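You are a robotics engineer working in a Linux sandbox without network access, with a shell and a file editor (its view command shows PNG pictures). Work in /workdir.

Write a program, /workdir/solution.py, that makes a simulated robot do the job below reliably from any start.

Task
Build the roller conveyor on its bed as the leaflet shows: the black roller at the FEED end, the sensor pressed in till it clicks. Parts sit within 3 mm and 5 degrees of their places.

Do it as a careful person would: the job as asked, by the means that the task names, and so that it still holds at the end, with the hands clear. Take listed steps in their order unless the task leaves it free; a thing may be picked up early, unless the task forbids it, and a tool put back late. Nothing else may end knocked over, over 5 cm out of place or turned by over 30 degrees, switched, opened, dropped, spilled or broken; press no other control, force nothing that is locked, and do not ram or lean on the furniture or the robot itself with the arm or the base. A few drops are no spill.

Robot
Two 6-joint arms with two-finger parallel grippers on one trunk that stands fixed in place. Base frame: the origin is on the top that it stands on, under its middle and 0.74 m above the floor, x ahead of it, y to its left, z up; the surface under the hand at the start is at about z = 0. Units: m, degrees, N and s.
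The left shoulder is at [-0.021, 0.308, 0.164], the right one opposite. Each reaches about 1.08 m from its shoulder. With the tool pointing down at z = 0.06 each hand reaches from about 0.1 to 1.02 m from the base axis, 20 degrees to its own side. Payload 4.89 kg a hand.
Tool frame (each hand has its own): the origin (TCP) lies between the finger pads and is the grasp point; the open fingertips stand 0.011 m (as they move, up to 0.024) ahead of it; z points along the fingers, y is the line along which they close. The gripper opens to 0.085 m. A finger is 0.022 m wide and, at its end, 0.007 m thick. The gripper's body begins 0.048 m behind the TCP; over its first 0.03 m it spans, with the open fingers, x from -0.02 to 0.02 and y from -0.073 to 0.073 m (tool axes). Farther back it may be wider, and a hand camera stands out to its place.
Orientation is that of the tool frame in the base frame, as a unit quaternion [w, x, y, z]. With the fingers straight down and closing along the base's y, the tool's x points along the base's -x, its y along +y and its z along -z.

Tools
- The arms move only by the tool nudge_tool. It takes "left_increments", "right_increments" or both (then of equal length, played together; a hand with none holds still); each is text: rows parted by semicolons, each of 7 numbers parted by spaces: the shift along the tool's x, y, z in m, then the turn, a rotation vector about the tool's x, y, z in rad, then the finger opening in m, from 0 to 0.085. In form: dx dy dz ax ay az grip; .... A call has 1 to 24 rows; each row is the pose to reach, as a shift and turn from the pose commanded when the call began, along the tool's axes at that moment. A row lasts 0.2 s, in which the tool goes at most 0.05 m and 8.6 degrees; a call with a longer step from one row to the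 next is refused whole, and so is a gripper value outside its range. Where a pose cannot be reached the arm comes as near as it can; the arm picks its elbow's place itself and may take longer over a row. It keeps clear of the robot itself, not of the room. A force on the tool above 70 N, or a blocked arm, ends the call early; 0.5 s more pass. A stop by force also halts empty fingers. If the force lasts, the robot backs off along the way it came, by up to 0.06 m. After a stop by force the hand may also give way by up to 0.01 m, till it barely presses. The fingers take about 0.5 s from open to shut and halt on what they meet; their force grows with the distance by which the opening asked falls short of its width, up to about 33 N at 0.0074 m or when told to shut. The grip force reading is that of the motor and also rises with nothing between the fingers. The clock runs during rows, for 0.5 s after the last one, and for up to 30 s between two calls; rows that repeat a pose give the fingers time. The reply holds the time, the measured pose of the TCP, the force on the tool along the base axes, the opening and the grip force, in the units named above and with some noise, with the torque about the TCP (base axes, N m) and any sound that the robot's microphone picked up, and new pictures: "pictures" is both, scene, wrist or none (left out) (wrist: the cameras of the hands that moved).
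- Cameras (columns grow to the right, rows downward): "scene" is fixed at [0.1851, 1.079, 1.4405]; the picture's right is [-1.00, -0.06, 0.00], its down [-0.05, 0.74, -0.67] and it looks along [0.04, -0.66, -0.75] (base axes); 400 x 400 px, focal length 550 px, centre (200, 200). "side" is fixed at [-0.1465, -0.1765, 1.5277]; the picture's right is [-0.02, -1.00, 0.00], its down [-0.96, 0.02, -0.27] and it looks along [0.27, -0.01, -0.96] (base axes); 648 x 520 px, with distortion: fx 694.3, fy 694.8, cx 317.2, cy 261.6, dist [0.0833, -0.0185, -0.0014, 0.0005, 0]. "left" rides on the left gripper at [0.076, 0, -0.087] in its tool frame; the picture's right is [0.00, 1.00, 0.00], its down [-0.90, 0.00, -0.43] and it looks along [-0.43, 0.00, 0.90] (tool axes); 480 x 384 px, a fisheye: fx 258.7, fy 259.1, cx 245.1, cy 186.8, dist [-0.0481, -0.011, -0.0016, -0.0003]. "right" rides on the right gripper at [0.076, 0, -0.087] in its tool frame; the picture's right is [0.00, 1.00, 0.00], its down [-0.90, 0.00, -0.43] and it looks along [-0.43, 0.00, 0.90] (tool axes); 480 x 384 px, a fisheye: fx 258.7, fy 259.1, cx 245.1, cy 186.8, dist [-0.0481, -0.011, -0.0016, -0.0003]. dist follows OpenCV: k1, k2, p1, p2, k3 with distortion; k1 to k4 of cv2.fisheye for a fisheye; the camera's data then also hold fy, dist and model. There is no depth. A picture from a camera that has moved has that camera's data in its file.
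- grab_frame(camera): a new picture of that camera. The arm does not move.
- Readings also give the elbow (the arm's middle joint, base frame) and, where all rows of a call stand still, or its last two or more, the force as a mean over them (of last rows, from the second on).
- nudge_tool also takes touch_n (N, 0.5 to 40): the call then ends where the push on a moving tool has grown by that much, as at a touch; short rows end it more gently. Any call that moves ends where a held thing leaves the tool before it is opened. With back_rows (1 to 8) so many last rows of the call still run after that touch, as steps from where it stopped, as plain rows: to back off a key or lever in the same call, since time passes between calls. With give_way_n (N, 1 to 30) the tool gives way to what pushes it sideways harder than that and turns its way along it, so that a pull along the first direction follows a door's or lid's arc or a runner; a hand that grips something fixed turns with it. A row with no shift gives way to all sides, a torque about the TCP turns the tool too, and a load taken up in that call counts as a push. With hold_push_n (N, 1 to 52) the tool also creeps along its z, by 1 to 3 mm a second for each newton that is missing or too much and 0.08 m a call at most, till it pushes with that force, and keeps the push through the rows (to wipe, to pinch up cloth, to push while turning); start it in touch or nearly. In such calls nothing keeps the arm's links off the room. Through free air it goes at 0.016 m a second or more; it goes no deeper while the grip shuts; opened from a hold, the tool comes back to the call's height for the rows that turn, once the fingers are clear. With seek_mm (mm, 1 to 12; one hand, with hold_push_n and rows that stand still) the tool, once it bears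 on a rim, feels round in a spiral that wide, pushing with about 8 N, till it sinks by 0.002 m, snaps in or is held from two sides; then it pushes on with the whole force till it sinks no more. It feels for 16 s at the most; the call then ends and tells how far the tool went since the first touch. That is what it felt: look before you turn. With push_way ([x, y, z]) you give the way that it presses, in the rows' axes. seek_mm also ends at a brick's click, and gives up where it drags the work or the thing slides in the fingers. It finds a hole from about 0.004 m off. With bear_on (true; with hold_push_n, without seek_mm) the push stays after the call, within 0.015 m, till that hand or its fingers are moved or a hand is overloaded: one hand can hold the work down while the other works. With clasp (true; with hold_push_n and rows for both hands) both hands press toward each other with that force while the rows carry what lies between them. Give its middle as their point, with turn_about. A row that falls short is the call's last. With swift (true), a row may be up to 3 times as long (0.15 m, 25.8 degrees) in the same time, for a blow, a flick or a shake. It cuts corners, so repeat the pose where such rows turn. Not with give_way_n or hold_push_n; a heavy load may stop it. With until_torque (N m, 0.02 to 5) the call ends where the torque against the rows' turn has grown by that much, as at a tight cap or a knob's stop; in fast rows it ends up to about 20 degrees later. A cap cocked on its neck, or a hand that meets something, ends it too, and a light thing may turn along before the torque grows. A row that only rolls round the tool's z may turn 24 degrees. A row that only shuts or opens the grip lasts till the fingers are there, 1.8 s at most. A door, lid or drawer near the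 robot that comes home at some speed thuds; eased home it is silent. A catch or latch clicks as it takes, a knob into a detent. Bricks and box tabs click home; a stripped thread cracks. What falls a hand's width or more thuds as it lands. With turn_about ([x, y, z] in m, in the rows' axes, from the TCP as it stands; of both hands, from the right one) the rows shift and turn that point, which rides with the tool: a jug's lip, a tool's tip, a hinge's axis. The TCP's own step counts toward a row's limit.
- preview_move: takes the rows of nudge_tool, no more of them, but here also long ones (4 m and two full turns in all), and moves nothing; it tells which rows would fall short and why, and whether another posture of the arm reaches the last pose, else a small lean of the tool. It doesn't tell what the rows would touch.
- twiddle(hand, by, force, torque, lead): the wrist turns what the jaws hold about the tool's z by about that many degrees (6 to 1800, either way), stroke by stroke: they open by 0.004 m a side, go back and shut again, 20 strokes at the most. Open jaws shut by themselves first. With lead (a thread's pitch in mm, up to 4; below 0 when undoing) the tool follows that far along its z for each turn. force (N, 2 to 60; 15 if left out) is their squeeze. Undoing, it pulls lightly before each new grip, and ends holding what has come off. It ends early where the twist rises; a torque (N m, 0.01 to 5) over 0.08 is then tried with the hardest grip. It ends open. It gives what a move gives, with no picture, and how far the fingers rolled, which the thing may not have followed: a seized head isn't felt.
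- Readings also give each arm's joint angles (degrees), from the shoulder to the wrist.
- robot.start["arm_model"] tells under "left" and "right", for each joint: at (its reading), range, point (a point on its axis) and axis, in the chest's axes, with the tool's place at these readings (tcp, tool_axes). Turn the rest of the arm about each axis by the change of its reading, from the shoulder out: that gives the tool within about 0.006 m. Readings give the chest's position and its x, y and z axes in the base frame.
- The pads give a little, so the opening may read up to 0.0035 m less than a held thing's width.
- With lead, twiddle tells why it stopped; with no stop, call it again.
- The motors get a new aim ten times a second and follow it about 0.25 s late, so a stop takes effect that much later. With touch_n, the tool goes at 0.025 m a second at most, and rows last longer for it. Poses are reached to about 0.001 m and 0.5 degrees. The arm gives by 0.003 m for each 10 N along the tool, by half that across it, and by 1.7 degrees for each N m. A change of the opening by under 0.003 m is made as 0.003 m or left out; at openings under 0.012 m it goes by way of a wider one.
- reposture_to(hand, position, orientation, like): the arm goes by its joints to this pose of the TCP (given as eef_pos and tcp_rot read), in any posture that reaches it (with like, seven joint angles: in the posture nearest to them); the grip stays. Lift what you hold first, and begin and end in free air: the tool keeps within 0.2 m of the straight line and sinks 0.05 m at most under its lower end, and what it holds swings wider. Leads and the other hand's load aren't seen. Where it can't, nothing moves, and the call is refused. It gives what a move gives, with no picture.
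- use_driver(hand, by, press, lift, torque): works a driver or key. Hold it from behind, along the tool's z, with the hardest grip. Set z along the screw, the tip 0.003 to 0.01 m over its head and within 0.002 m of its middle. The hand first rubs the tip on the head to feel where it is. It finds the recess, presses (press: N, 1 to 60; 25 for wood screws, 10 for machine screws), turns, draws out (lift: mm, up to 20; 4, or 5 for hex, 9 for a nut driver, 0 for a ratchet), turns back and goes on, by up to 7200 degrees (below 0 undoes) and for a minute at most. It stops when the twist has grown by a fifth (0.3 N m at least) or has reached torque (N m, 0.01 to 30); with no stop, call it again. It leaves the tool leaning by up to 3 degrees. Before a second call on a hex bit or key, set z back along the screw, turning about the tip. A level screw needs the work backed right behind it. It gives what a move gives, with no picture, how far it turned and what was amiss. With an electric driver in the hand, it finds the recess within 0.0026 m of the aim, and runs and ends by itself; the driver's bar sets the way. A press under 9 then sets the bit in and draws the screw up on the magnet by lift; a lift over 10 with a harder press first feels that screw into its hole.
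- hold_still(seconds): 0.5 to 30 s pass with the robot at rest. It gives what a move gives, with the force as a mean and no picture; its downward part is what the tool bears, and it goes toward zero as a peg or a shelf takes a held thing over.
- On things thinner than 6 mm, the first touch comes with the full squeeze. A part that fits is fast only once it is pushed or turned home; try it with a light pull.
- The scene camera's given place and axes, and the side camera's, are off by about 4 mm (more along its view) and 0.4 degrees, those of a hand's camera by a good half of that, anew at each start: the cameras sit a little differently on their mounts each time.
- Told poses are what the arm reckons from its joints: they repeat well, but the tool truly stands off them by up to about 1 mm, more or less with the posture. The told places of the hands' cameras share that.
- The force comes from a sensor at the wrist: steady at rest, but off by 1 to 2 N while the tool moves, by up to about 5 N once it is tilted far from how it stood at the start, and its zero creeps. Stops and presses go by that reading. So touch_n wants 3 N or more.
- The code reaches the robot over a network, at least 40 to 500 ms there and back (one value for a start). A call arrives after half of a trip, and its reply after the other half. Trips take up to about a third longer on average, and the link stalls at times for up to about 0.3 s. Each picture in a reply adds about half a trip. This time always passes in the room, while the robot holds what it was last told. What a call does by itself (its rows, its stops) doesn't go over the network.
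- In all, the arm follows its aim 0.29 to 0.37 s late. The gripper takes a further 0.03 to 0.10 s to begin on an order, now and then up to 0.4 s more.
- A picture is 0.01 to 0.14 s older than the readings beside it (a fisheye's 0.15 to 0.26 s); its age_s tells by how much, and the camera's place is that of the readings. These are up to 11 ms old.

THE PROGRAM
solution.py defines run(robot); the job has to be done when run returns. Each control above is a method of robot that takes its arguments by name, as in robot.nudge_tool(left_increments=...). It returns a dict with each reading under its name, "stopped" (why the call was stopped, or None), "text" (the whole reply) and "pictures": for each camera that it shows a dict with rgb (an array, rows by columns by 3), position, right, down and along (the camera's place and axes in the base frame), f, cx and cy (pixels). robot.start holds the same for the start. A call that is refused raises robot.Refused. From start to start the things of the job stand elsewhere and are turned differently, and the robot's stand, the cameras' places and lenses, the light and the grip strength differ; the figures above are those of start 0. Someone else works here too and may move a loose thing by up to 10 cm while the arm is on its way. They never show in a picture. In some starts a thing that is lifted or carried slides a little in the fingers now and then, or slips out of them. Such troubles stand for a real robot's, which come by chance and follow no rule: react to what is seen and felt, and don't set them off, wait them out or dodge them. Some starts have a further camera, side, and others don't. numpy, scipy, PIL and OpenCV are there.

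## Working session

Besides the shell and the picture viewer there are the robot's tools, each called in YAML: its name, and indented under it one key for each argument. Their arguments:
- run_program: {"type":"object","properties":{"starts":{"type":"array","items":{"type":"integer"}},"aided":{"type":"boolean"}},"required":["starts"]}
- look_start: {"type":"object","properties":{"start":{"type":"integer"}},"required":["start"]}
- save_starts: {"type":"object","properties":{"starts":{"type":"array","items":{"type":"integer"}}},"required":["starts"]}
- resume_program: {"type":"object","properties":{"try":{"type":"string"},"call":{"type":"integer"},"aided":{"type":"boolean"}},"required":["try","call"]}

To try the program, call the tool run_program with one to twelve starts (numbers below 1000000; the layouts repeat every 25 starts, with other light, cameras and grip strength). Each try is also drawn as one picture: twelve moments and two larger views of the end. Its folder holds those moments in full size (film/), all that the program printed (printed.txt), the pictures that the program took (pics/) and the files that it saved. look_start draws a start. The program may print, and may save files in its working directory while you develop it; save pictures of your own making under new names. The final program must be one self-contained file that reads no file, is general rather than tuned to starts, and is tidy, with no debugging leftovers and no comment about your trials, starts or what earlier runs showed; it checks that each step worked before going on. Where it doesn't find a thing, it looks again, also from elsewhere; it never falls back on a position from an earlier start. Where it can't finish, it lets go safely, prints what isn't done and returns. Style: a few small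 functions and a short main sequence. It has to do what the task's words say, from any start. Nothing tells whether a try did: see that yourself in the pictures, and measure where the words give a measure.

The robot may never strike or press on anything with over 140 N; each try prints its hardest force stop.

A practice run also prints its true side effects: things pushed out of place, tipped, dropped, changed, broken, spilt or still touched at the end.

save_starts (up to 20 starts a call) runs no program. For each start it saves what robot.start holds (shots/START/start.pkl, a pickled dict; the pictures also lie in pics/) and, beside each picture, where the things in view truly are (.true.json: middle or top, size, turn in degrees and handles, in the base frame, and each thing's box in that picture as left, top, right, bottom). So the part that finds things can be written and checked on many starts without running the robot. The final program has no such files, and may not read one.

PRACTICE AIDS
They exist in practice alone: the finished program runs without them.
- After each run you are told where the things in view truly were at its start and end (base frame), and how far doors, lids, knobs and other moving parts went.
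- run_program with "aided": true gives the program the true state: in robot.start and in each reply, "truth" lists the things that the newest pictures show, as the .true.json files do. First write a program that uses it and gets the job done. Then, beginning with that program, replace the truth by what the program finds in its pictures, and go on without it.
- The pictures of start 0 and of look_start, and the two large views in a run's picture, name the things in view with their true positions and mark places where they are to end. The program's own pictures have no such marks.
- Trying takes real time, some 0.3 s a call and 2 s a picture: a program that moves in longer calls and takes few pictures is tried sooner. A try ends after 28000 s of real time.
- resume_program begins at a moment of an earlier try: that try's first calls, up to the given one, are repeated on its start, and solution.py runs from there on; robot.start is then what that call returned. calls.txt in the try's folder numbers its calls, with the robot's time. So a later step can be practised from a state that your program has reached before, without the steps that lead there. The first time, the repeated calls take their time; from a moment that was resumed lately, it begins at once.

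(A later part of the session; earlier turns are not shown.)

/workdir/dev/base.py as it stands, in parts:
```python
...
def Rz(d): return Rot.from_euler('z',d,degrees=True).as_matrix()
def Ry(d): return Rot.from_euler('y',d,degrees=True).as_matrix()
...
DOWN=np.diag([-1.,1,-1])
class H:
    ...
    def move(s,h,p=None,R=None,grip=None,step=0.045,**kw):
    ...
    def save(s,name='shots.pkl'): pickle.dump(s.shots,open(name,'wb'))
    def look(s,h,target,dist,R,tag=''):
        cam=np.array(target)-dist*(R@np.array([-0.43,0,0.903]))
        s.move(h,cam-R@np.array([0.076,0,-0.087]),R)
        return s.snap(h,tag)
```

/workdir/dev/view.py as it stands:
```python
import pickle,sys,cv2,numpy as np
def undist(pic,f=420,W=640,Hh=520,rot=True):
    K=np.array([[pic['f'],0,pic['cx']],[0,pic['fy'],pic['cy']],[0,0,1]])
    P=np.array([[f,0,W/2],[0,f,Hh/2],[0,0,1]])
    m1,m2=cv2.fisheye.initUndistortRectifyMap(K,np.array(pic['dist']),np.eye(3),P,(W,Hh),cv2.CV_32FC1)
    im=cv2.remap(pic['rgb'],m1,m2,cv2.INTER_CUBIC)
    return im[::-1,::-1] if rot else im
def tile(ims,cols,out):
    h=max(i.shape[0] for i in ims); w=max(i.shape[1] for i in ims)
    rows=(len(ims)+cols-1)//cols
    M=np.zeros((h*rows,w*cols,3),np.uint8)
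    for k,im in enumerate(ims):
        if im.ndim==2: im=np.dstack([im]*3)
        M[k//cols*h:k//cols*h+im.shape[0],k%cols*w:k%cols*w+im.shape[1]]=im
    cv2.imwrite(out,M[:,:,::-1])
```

View /workdir/dev/v.png

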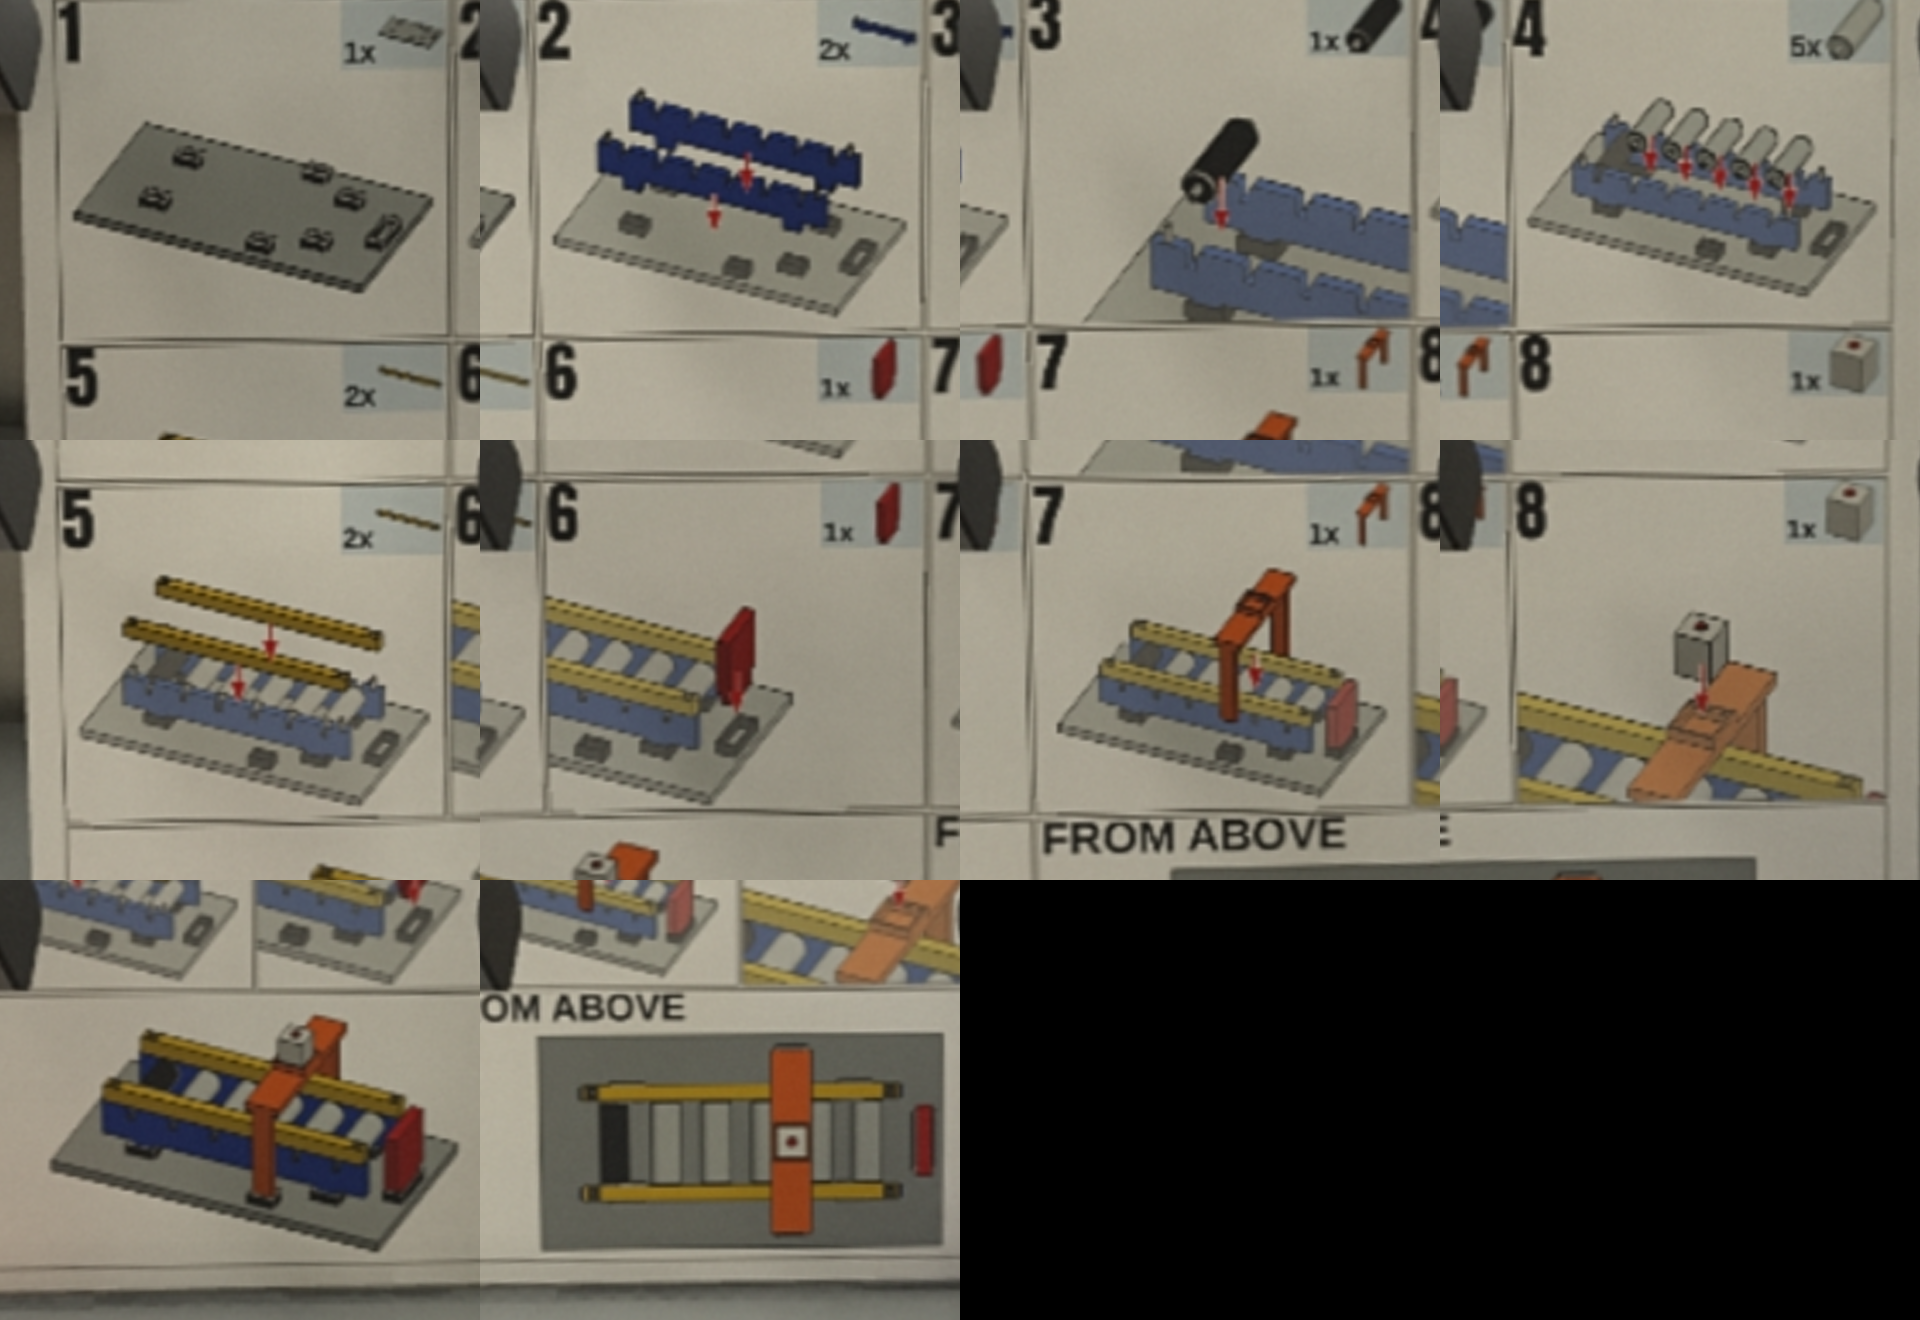

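```bash
cd /workdir; cat > solution.py <<'E'
import sys; sys.path.insert(0,'/workdir/dev')
from base import *
def run(robot):
    h=H(robot)
    def orbit(hand,t,dist,views,tag):
        for yaw,pitch in views:
            R=Rz(yaw)@Ry(pitch)@DOWN
            h.look(hand,t,dist,R,f'{tag} {yaw} {pitch}')
    h.move('right',[0.36,-0.15,0.25])
    orbit('right',[0.31,-0.05,0.01],0.30,[(0,25),(0,0),(90,10),(-90,10),(150,10),(45,10),(-45,10)],'bed')
    orbit('right',[0.31,-0.15,0.02],0.17,[(0,15),(0,-20),(-90,0)],'bedend')
    orbit('right',[0.31,0.04,0.02],0.17,[(-90,0),(0,10)],'bedfeed')
    h.move('right',[0.36,-0.3,0.2],DOWN)
    orbit('right',[0.413,-0.363,0.05],0.24,[(-13,-30),(-13,20)],'frame')
    orbit('right',[0.44,-0.25,0.06],0.16,[(-13,-30),(-13,20)],'frameend')
    orbit('right',[0.385,-0.47,0.06],0.16,[(-13,-30),(-13,20)],'frameend2')
    orbit('right',[0.31,-0.28,0.01],0.16,[(-9,20),(-9,-15)],'rail')
    h.move('right',[0.4,-0.45,0.3],DOWN)
    h.move('left',[0.45,0.3,0.3])
    orbit('left',[0.228,0.255,0.02],0.25,[(16,0)],'cradle')
    orbit('left',[0.418,0.49,0.012],0.16,[(56,20),(-34,0)],'roller')
    h.move('left',[0.45,0.35,0.25])
    orbit('left',[0.563,0.278,0.1],0.19,[(15,20),(15,-25),(-75,10)],'arch')
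    h.move('left',[0.42,0.2,0.25],DOWN)
    orbit('left',[0.444,0.179,0.012],0.165,[(-5,15),(-5,-20),(-95,0),(85,0)],'sensor')
    h.move('left',[0.42,0.15,0.2],DOWN)
    orbit('left',[0.452,0.091,0.05],0.19,[(30,-10),(-60,10)],'stop')
    h.move('left',[0.42,0.3,0.3],DOWN)
    h.save()
E
```

```text
(no output)
```

run_program:
  starts: [13]
  aided: true

```text
start 13: the program ran to its end; ended at 111 s after 72 calls; force stops 0; side effects: none; picture: runs/004_start13/film.png
truly, at the start (base frame, m): side frame middle [0.413, -0.363, 0.039], turned -103.0 degrees; guide rail middle [0.293, -0.386, 0.008], turned 81.0 degrees; side frame middle [0.466, -0.375, 0.039], turned -103.0 degrees; guide rail middle [0.162, -0.249, 0.008], turned 89.0 degrees; drive roller middle [0.228, 0.255, 0.018], turned -74.0 degrees; roller middle [0.239, 0.216, 0.018], turned -74.0 degrees; roller middle [0.25, 0.178, 0.018], turned -74.0 degrees; roller middle [0.418, 0.49, 0.012], turned 56.0 degrees; roller middle [0.206, 0.332, 0.018], turned -74.0 degrees; roller middle [0.217, 0.293, 0.018], turned -74.0 degrees; sensor arch middle [0.563, 0.278, 0.058], turned 15.0 degrees; end stop middle [0.452, 0.091, 0.044], turned 30.0 degrees; counting sensor middle [0.444, 0.179, 0.012], turned -95.0 degrees; leaflet middle [0.635, -0.086, 0.133], turned -89.0 degrees; frame rack middle [0.44, -0.369, 0.009], turned -103.0 degrees; arch stand middle [0.41, 0.315, 0.009], turned 0.0 degrees
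truly, at the end (base frame, m): side frame middle [0.413, -0.363, 0.039], turned -103.0 degrees; guide rail middle [0.293, -0.386, 0.008], turned 81.0 degrees; side frame middle [0.466, -0.375, 0.039], turned -103.0 degrees; guide rail middle [0.162, -0.249, 0.008], turned 89.0 degrees; drive roller middle [0.228, 0.255, 0.018], turned -74.0 degrees; roller middle [0.239, 0.216, 0.018], turned -74.0 degrees; roller middle [0.25, 0.178, 0.018], turned -74.0 degrees; roller middle [0.418, 0.49, 0.012], turned 56.0 degrees; roller middle [0.206, 0.332, 0.018], turned -74.0 degrees; roller middle [0.217, 0.293, 0.018], turned -74.0 degrees; sensor arch middle [0.563, 0.278, 0.058], turned 15.0 degrees; end stop middle [0.452, 0.092, 0.044], turned 29.0 degrees; counting sensor middle [0.348, 0.203, 0.012], turned -10.0 degrees; arch stand middle [0.41, 0.315, 0.009], turned 0.0 degrees; frame rack middle [0.44, -0.369, 0.009], turned -103.0 degrees; roller cradle middle [0.223, 0.273, 0.006], turned -74.0 degrees
short right [ 0.31       -0.02973909  0.2003095 ] [ 0.3098 -0.0414  0.2007] each, approached as far as the arm can: row 17 (row 17: joint 6 at its end (1 is at the shoulder); short by 0.001 m and 8.0 degrees)
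right joints allow a turn about the tool's z of: [350.0, 0.0]
chest position: [-0.0001, 0.0002, 0.1639]
chest axes: [[1.0, 0.0, 0.0], [0.0, 1.0, 0.0], [0.0, 0.0, 1.0]]
short right [ 0.3268502  -0.34311075  0.14874082] [ 0.3292 -0.3413  0.1518] ch, approached as far as the arm can: row 5 (row 5: the arm would meet the robot's body; short by 0.004 m and 2.0 degrees)
right joints allow a turn about the tool's z of: [170.0, -170.0]
chest position: [-0.0001, 0.0002, 0.1639]
chest axes: [[1.0, -0.0001, 0.0], [0.0001, 1.0, 0.0], [0.0, 0.0, 1.0]]
short right [ 0.36307217 -0.46493756  0.11337914] [ 0.3754 -0.4406  0.1122] ch, approached as far as the arm can: row 7 (row 7: the arm would meet the robot's body; short by 0.028 m and 6.0 degrees)
right joints allow a turn about the tool's z of: [190.0, -150.0]
chest position: [-0.0001, 0.0002, 0.1639]
chest axes: [[1.0, -0.0001, 0.0], [0.0001, 1.0, 0.0], [0.0, 0.0, 1.0]]
short left [0.44444014 0.18403078 0.073995  ] [0.4443 0.1782 0.0741] 0.0853
right_finger_force: 0.1
right_joint angles: [-28.3, -24.6, 0.0, 116.0, 91.3, 90.0, -28.5]
right_elbow: [-0.0931, -0.33, 0.55]
left joints allow a turn about the tool's z of: [0.0, -350.0]
chest position: [-0.0001, 0.0002, 0.1639]
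chest axes: [[1.0, 0.0, 0.0], [0.0, 1.0, 0.0], [0.0, 0.0, 1.0]]
short left [0.42 0.15 0.2 ] [0.4437 0.1774 0.0741] 0.0853
right_finger_force: 0.0
right_joint angles: [-28.3, -24.6, 0.0, 116.0, 91.3, 90.0, -28.5]
right_elbow: [-0.0931, -0.33, 0.55]
left joints allow a turn about the tool's z of: [0.0, -350.0]
chest position: [-0.0001, 0.0002, 0.1639]
chest axes: [[1.0, 0.0, 0.0], [0.0, 1.0, 0.0], [0.0, 0.0, 1.0]]
short left [0.4344207  0.08085058 0.1322954 ] [0.4434 0.1765 0.0753] 0.0853
right_finger_force: 0.1
right_joint angles: [-28.3, -24.6, 0.0, 116.0, 91.3, 90.0, -28.5]
right_elbow: [-0.0931, -0.33, 0.55]
left joints allow a turn about the tool's z of: [0.0, -350.0]
chest position: [-0.0001, 0.0002, 0.1639]
chest axes: [[1.0, 0.0, 0.0], [0.0, 1.0, 0.0], [0.0, 0.0, 1.0]]
```

```bash
cd /workdir; python3 - <<'E'
import sys; sys.path.insert(0,'/workdir/dev')
from view import *
S=pickle.load(open('/workdir/runs/004_start13/shots.pkl','rb'))
print([(i,s['tag']) for i,s in enumerate(S)])
def lab(i,f=560):
    im=undist(S[i],f=f,W=640,Hh=480).copy(); cv2.putText(im,f"{i} {S[i]['tag']}",(5,20),0,0.6,(255,0,0),2); return im
tile([lab(i) for i in [0,7,8,9,12,14,15,16,18]],3,'/workdir/dev/v.png')
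tile([lab(i) for i in [19,20,21,22,23,24,25,26,30]],3,'/workdir/dev/v2.png')
for s in S[20:]:
    print(s['tag'],[t['centre'] for t in s['truth'] if 'counting' in t['name']])
E
```

```text
[(0, 'bed 0 25'), (1, 'bed 0 0'), (2, 'bed 90 10'), (3, 'bed -90 10'), (4, 'bed 150 10'), (5, 'bed 45 10'), (6, 'bed -45 10'), (7, 'bedend 0 15'), (8, 'bedend 0 -20'), (9, 'bedend -90 0'), (10, 'bedfeed -90 0'), (11, 'bedfeed 0 10'), (12, 'frame -13 -30'), (13, 'frame -13 20'), (14, 'frameend -13 -30'), (15, 'frameend -13 20'), (16, 'frameend2 -13 -30'), (17, 'frameend2 -13 20'), (18, 'rail -9 20'), (19, 'rail -9 -15'), (20, 'cradle 16 0'), (21, 'roller 56 20'), (22, 'roller -34 0'), (23, 'arch 15 20'), (24, 'arch 15 -25'), (25, 'arch -75 10'), (26, 'sensor -5 15'), (27, 'sensor -5 -20'), (28, 'sensor -95 0'), (29, 'sensor 85 0'), (30, 'stop 30 -10'), (31, 'stop -60 10')]
cradle 16 0 [[0.444, 0.179, 0.012]]
roller 56 20 [[0.444, 0.179, 0.012]]
roller -34 0 [[0.444, 0.179, 0.012]]
arch 15 20 [[0.444, 0.179, 0.012]]
arch 15 -25 [[0.444, 0.179, 0.012]]
arch -75 10 [[0.444, 0.179, 0.012]]
sensor -5 15 [[0.444, 0.179, 0.012]]
sensor -5 -20 [[0.444, 0.179, 0.012]]
sensor -95 0 [[0.348, 0.203, 0.012]]
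sensor 85 0 [[0.348, 0.203, 0.012]]
stop 30 -10 [[0.348, 0.203, 0.012]]
stop -60 10 [[0.348, 0.203, 0.012]]
```

View /workdir/dev/v.png

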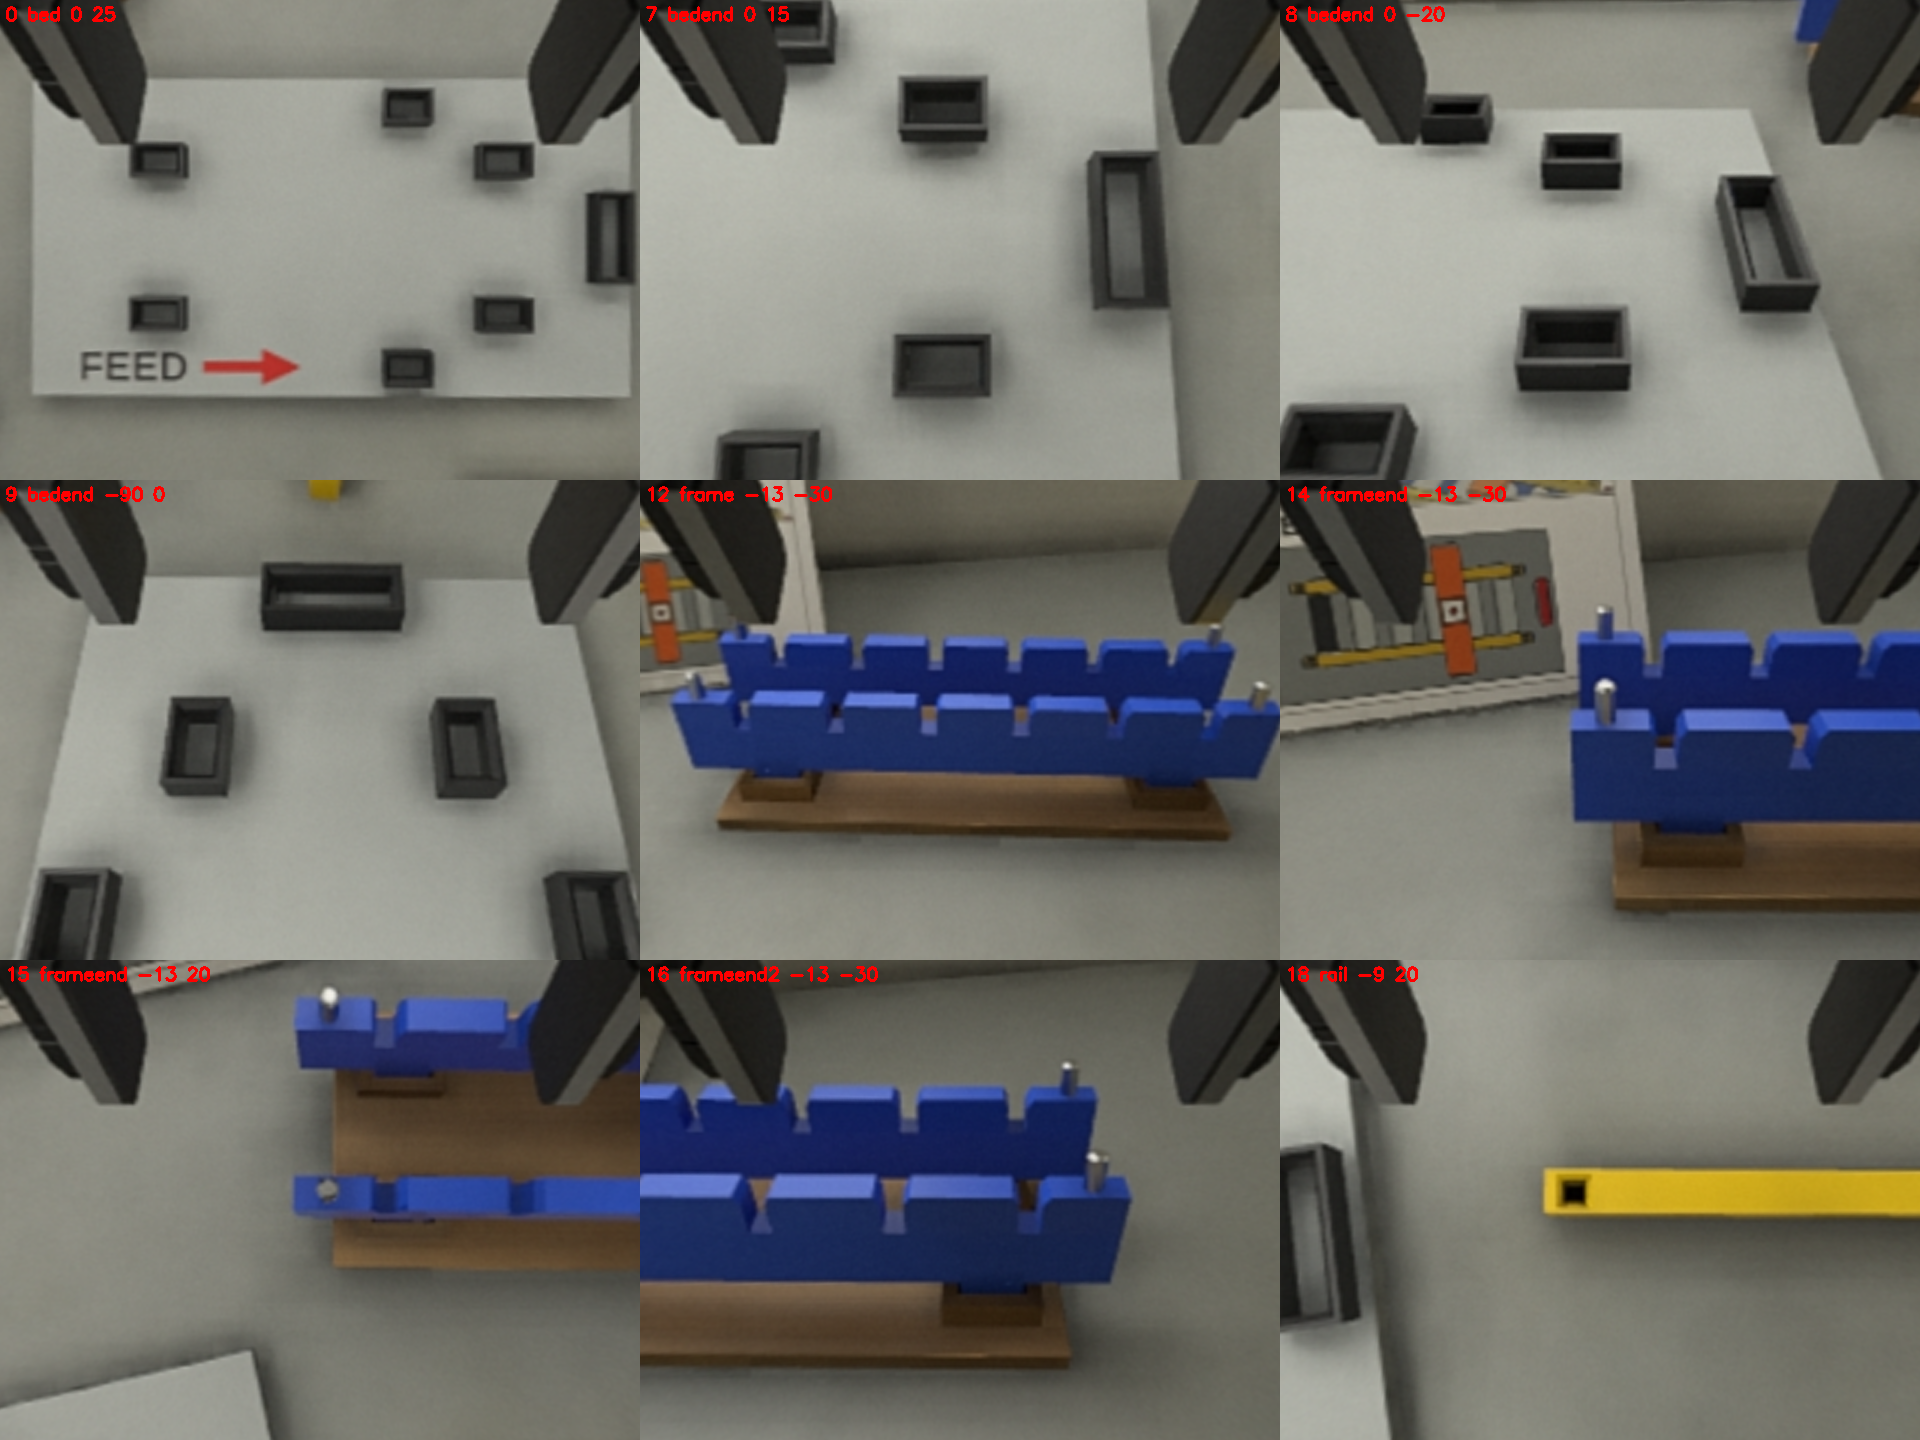

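View /workdir/dev/v2.png

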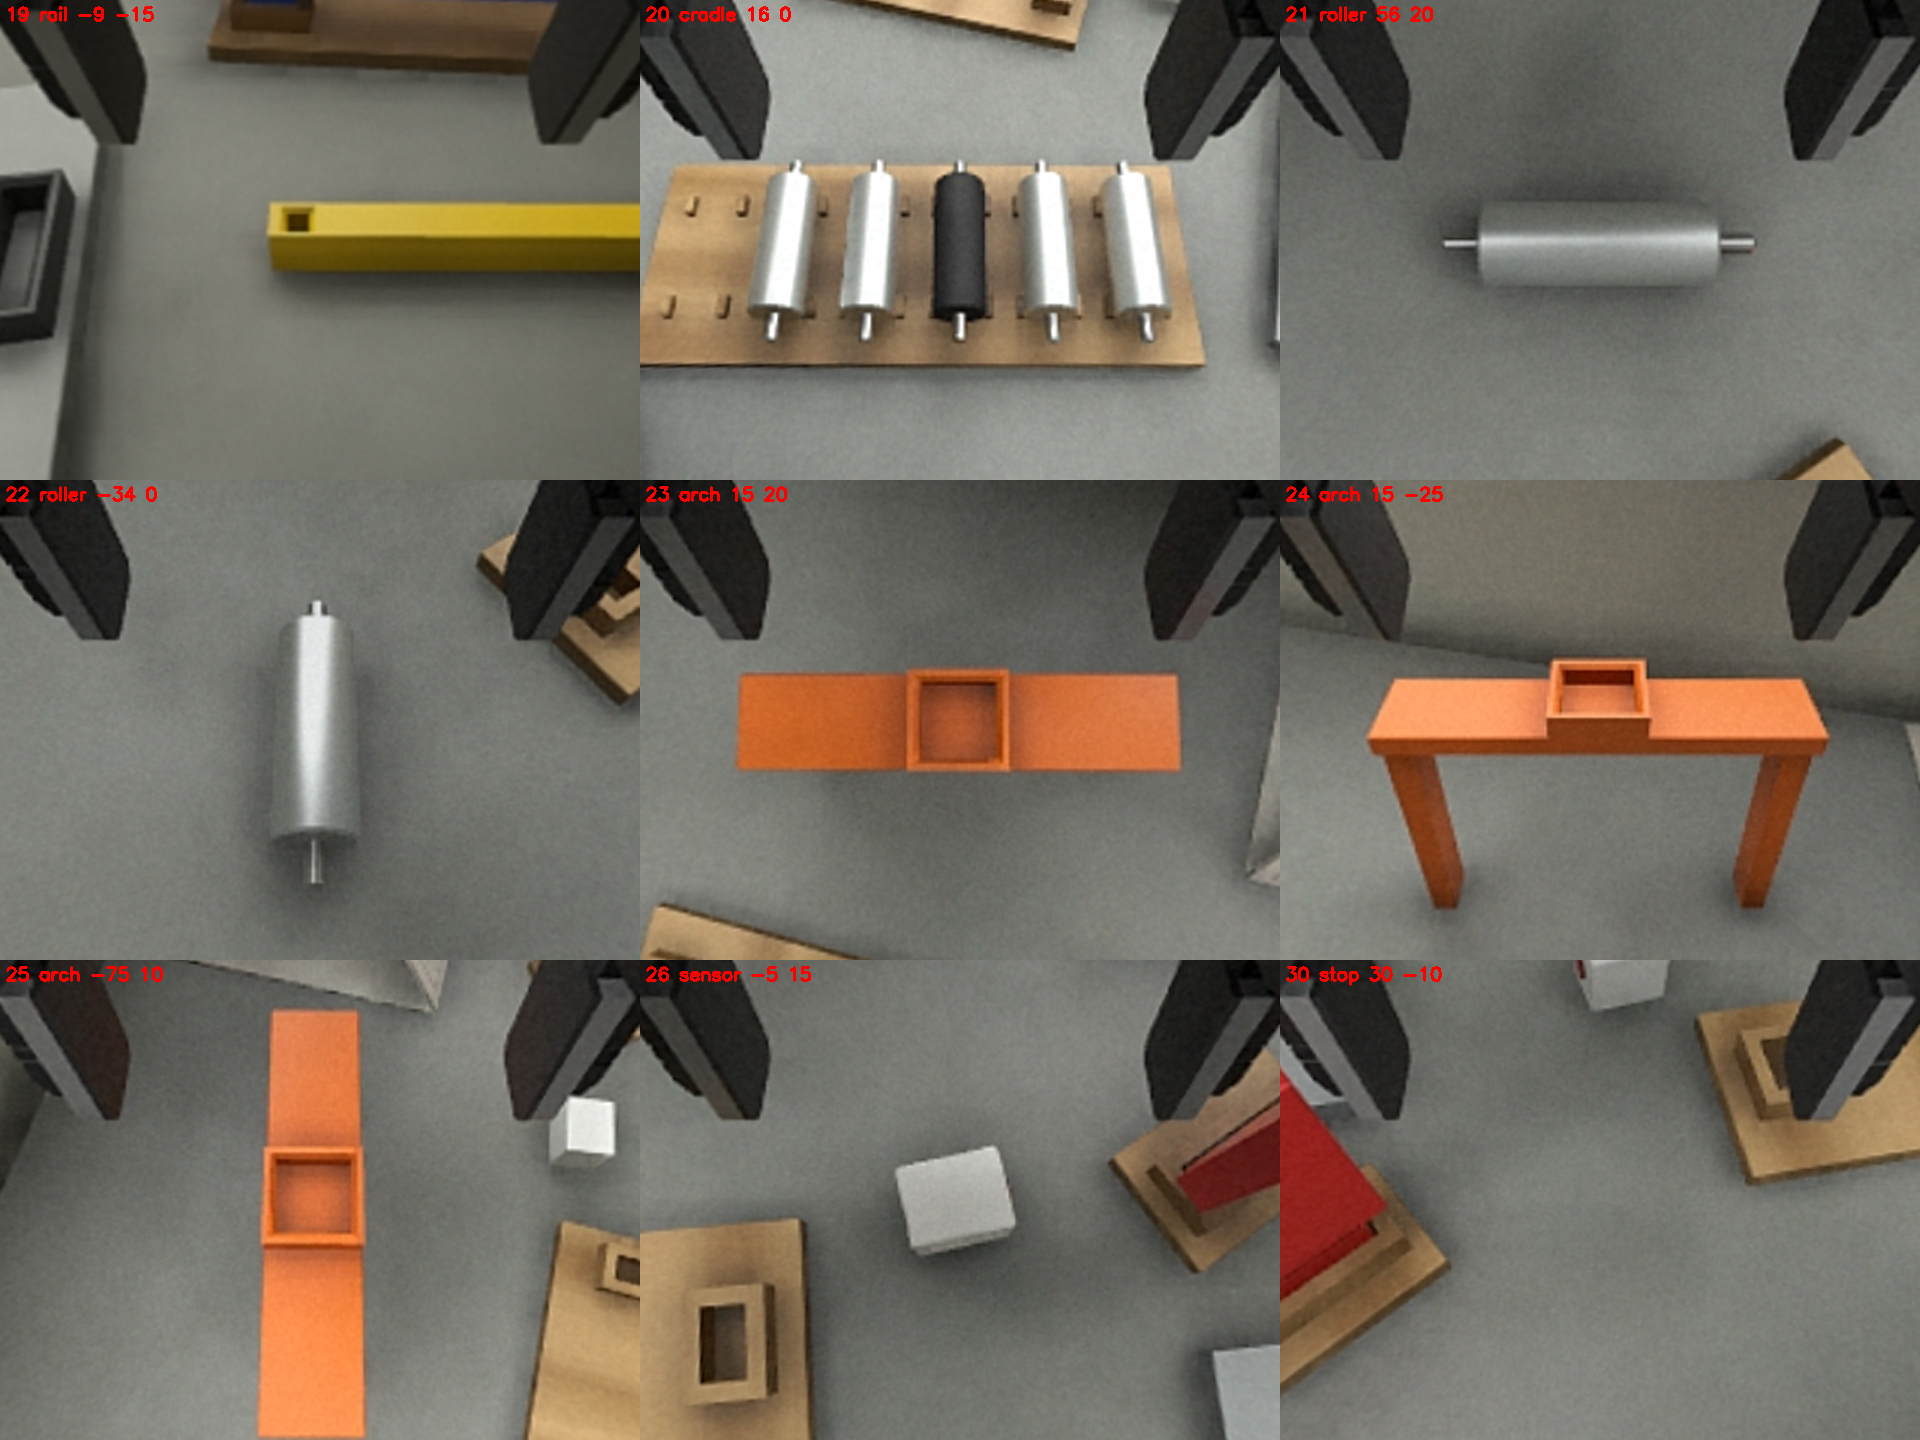

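```bash
mkdir -p /workdir/src; cd /workdir; cat > dev/meas.py <<'E'
import numpy as np, cv2, pickle
from scipy.spatial.transform import Rotation as Rot
from scipy.optimize import least_squares
from scipy.ndimage import map_coordinates
def T(R=np.eye(3),p=(0,0,0)):
    M=np.eye(4); M[:3,:3]=R; M[:3,3]=p; return M
def exp6(v): return T(Rot.from_rotvec(v[3:]).as_matrix(),v[:3])
def Tz(x,y,z,yaw): return T(Rot.from_euler('z',yaw,degrees=True).as_matrix(),(x,y,z))
def app(M,P): return P@M[:3,:3].T+M[:3,3]
def camT(pic):
    R=np.array([pic['right'],pic['down'],pic['along']]).T
    u,_,vt=np.linalg.svd(R); return T(u@vt,pic['position'])
def proj(pic,Pc,di=np.zeros(3)):
    r=np.hypot(Pc[...,0],Pc[...,1])+1e-12; th=np.arctan2(r,Pc[...,2]); k=pic['dist']; t2=th*th
    d=th*(1+t2*(k[0]+t2*(k[1]+t2*(k[2]+t2*k[3]))))/r
    return np.stack([pic['cx']+di[0]+pic['f']*(1+di[2])*d*Pc[...,0],pic['cy']+di[1]+pic['fy']*(1+di[2])*d*Pc[...,1]],-1)
def ortho(pic,C,M,xr,yr,res,di=np.zeros(3)):
    xs=np.arange(xr[0],xr[1],res)+res/2; ys=np.arange(yr[1],yr[0],-res)-res/2
    X,Y=np.meshgrid(xs,ys); P=np.stack([X,Y,0*X],-1)
    uv=proj(pic,app(np.linalg.inv(C)@M,P),di).astype(np.float32)
    return cv2.remap(pic['rgb'],uv[...,0],uv[...,1],cv2.INTER_CUBIC)
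def grid(im,xr,yr,res,step=0.01):
    im=im.copy(); ov=im.copy()
    for x in np.arange(np.ceil(xr[0]/step),xr[1]/step)*step:
        u=int(round((x-xr[0])/res-0.5)); cv2.line(ov,(u,0),(u,im.shape[0]),(0,255,0),1); cv2.putText(im,f'{x*1000:.0f}',(u+2,12),0,0.4,(255,255,255),1); cv2.putText(ov,f'{x*1000:.0f}',(u+2,12),0,0.4,(255,255,255),1)
    for y in np.arange(np.ceil(yr[0]/step),yr[1]/step)*step:
        v=int(round((yr[1]-y)/res-0.5)); cv2.line(ov,(0,v),(im.shape[1],v),(0,255,0),1); cv2.putText(im,f'{y*1000:.0f}',(2,v-2),0,0.4,(255,255,255),1); cv2.putText(ov,f'{y*1000:.0f}',(2,v-2),0,0.4,(255,255,255),1)
    return cv2.addWeighted(im,0.7,ov,0.3,0)
def box_edges(B,step=0.003,counts=None):
    P=[];D=[];cs=[]
    k=0
    for c,h in B:
        c=np.array(c,float);h=np.array(h,float)
        for a in range(3):
            b,e=(a+1)%3,(a+2)%3
            n=max(1,int(2*h[a]/step)) if counts is None else counts[k]
            cs.append(n); k+=1
            for sb in(-1,1):
                for se in(-1,1):
                    p=np.tile(c,(n,1)); p[:,a]+=((np.arange(n)+.5)/n*2-1)*h[a]*0.9; p[:,b]+=sb*h[b]; p[:,e]+=se*h[e]
                    P.append(p); D.append(np.tile(np.eye(3)[a],(n,1)))
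    return np.vstack(P),np.vstack(D),cs
def inside(B,P):
    return np.any([np.all(np.abs(P-c)<np.array(h),1) for c,h in B],0)
def hidden(B,P,eye):
    d=eye-P; d[np.abs(d)<1e-9]=1e-9; out=np.zeros(len(P),bool)
    for c,h in B:
        h=np.array(h)-1e-4; t1=(c-h-P)/d; t2=(c+h-P)/d
        out|=(np.maximum(np.minimum(t1,t2).max(1),0)<np.minimum(np.maximum(t1,t2).min(1),1))
    return out
def edge_search(img,uv,n,rng):
    s=np.arange(-rng-1,rng+1.01,0.25)
    Q=uv[:,None]+s[None,:,None]*n[:,None]
    prof=cv2.remap(img,Q[...,0].astype(np.float32),Q[...,1].astype(np.float32),cv2.INTER_CUBIC)
    g=np.linalg.norm(prof[:,4:]-prof[:,:-4],axis=2); s=s[2:-2]
    pk=(g[:,1:-1]>=g[:,2:])&(g[:,1:-1]>g[:,:-2])
    sc=np.where(pk,g[:,1:-1]*np.exp(-0.5*(s[1:-1]/(rng*0.7))**2),0)
    k=sc.argmax(1)+1; i=np.arange(len(k)); a,b,c=g[i,k-1],g[i,k],g[i,k+1]
    return s[k]+0.25*0.5*(a-c)/np.minimum(a-2*b+c,-1e-6),np.where(sc.max(1)>0,b,0)
def fit(views,boxes,x0,place,cal,prior,ranges=(5,4,3,2,1.5,1.5),gmin=12,di=lambda x:np.zeros(3),sel=None):
    x=np.array(x0,float); _,_,cs=box_edges(boxes(x))
    for rng in ranges:
        B=boxes(x); P,D,_=box_edges(B,counts=cs)
        e1=np.roll(D,1,1)*2e-4; e2=np.roll(D,2,1)*2e-4
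        cnt=sum(inside(B,P+a*e1+b*e2).astype(int) for a in(-1,1) for b in(-1,1))
        ok0=(cnt==1)
        if sel is not None: ok0&=sel(P,D)
        obs=[]
        for k,pic in enumerate(views):
            M=np.linalg.inv(camT(pic)@cal(x))@place(x,k); eye=np.linalg.inv(M)[:3,3]
            uv=proj(pic,app(M,P),di(x)); t=proj(pic,app(M,P+D*1e-3),di(x))-uv; L=np.linalg.norm(t,axis=1); t/=L[:,None]; n=t[:,::-1]*[1,-1]
            ok=ok0&~hidden(B,P,eye)&(uv[:,0]>20)&(uv[:,0]<460)&(uv[:,1]>8)&((uv[:,1]<215)|((abs(uv[:,0]-245)<70)&(uv[:,1]<320)))
            idx=np.flatnonzero(ok)
            if not len(idx): continue
            img=cv2.GaussianBlur(pic['rgb'].astype(np.float32),(0,0),0.6)
            s,g=edge_search(img,uv[idx],n[idx],rng); m=g>gmin
            obs.append((k,pic,idx[m],(uv[idx]+s[:,None]*n[idx])[m],n[idx][m]))
        def res(x,parts=False):
            P,_,_=box_edges(boxes(x),counts=cs); r=[]
            for k,pic,idx,q,n in obs:
                M=np.linalg.inv(camT(pic)@cal(x))@place(x,k)
                r.append(((proj(pic,app(M,P[idx]),di(x))-q)*n).sum(1))
            return r if parts else np.concatenate(r+[prior(x)])
        x=least_squares(res,x,loss='cauchy',f_scale=rng*0.25,x_scale='jac',max_nfev=12).x
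    print('med',[(len(r),round(float(np.median(abs(r))),2)) for r in res(x,True)])
    return x
E
cat > dev/m_bed.py <<'E'
import sys; sys.path.insert(0,'/workdir/dev')
from meas import *; from view import tile
np.set_printoptions(precision=2,suppress=True,linewidth=160)
S=pickle.load(open('/workdir/runs/004_start13/shots.pkl','rb'))
def boxes(x):
    zb,zt,fx,fy,fa,fb,ax,ay,aa,ab,ex,ea,eb=x[:13]/1000
    B=[((0,0,zb/2),(0.16,0.085,zb/2))]
    z=(zb+zt)/2;h=(zt-zb)/2+1e-4
    for s in(-1,1):
        B+=[((fx*t,fy*s,z),(fa,fb,h)) for t in(-1,1)]+[((ax,ay*s,z),(aa,ab,h))]
    B+=[((ex,0,z),(ea,eb,h))]
    return B
x0=[8,24,88,39,14.5,9,40,66,13,9.5,144,10,23]+[0]*6+[0]*6+[0]*3
for use_di in (0,1):
  x=fit(S[:12],boxes,x0,lambda x,k:Tz(.31,-.05,0,-90)@exp6(x[13:19]/1000),lambda x:exp6(x[19:25]/1000),lambda x:np.r_[x[13:19]/3,x[19:25]/5,x[25:]*(0.01 if use_di else 100)],ranges=(8,6,4,3,2,1.5,1.5),di=lambda x:x[25:]*[1,1,.001]*use_di,sel=lambda P,D:P[:,2]>0.004)
  print(x[:13],x[13:19],x[19:25],x[25:])
np.save('/workdir/dev/calR13.npy',x[19:])
E
time python3 dev/m_bed.py
```

```text
med [(478, 0.29), (487, 0.17), (595, 0.33), (514, 0.17), (525, 0.26), (543, 0.23), (509, 0.18), (362, 0.27), (337, 0.21), (312, 0.2), (229, 0.19), (332, 0.16)]
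[ 11.93  23.76  90.09  40.09  13.84   8.89  39.79  68.15  12.92   8.87 144.61  11.63  23.76] [-1.09  0.02 -0.    3.37  0.37  1.28] [ 3.7  -2.29 -1.86 -3.53  2.97 -1.8 ] [0. 0. 0.]
med [(477, 0.29), (486, 0.17), (595, 0.33), (514, 0.17), (525, 0.26), (543, 0.24), (508, 0.19), (362, 0.28), (336, 0.22), (310, 0.18), (227, 0.18), (332, 0.16)]
[ 11.9   23.75  90.09  40.09  13.85   8.89  39.8   68.15  12.93   8.88 144.62  11.64  23.76] [-1.09  0.02  0.    3.36  0.36  1.29] [ 3.69 -2.3  -1.89 -2.92  0.65 -1.86] [-0.58 -0.15  0.17]
real	0m8.896s
user	0m15.299s
sys	0m0.163s
```

```bash
cd /workdir; cat > dev/m2.py <<'E'
import sys; sys.path.insert(0,'/workdir/dev')
from meas import *; from view import tile
S=pickle.load(open('/workdir/runs/004_start13/shots.pkl','rb'))
cal=exp6(np.array([3.7,-2.29,-1.86,-3.53,2.97,-1.8])/1000)
bed=Tz(.31,-.05,0,-90)@exp6(np.array([-1.09,0.02,0,3.37,0.37,1.28])/1000)
def o(i,M,xr,yr,res,step=0.005,gain=1): return grid(np.clip(ortho(S[i],camT(S[i])@cal,M,xr,yr,res)*float(gain),0,255).astype(np.uint8),xr,yr,res,step)
top=bed@T(p=(0,0,.024))
ims=[o(7,top,(.07,.11),(-.06,-.02),.0001,gain=2),o(7,top,(.125,.165),(-.03,.03),.0001,gain=2),o(0,top,(.02,.06),(-.09,-.05),.0001,gain=2),o(7,top,(.07,.11),(.02,.06),.0001,gain=2)]
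tile(ims,4,'dev/v.png')
F=Tz(.413,-.363,.008,-103)@T(Rot.from_euler('x',90,degrees=True).as_matrix(),(0,-.005,0))
ims=[o(14,F,(-.135,-.045),(-.012,.07),.0001,gain=1.5),o(16,F,(.045,.135),(-.012,.07),.0001,gain=1.5)]
tile(ims,2,'dev/v2.png')
E
python3 dev/m2.py
```

```text
(no output)
```

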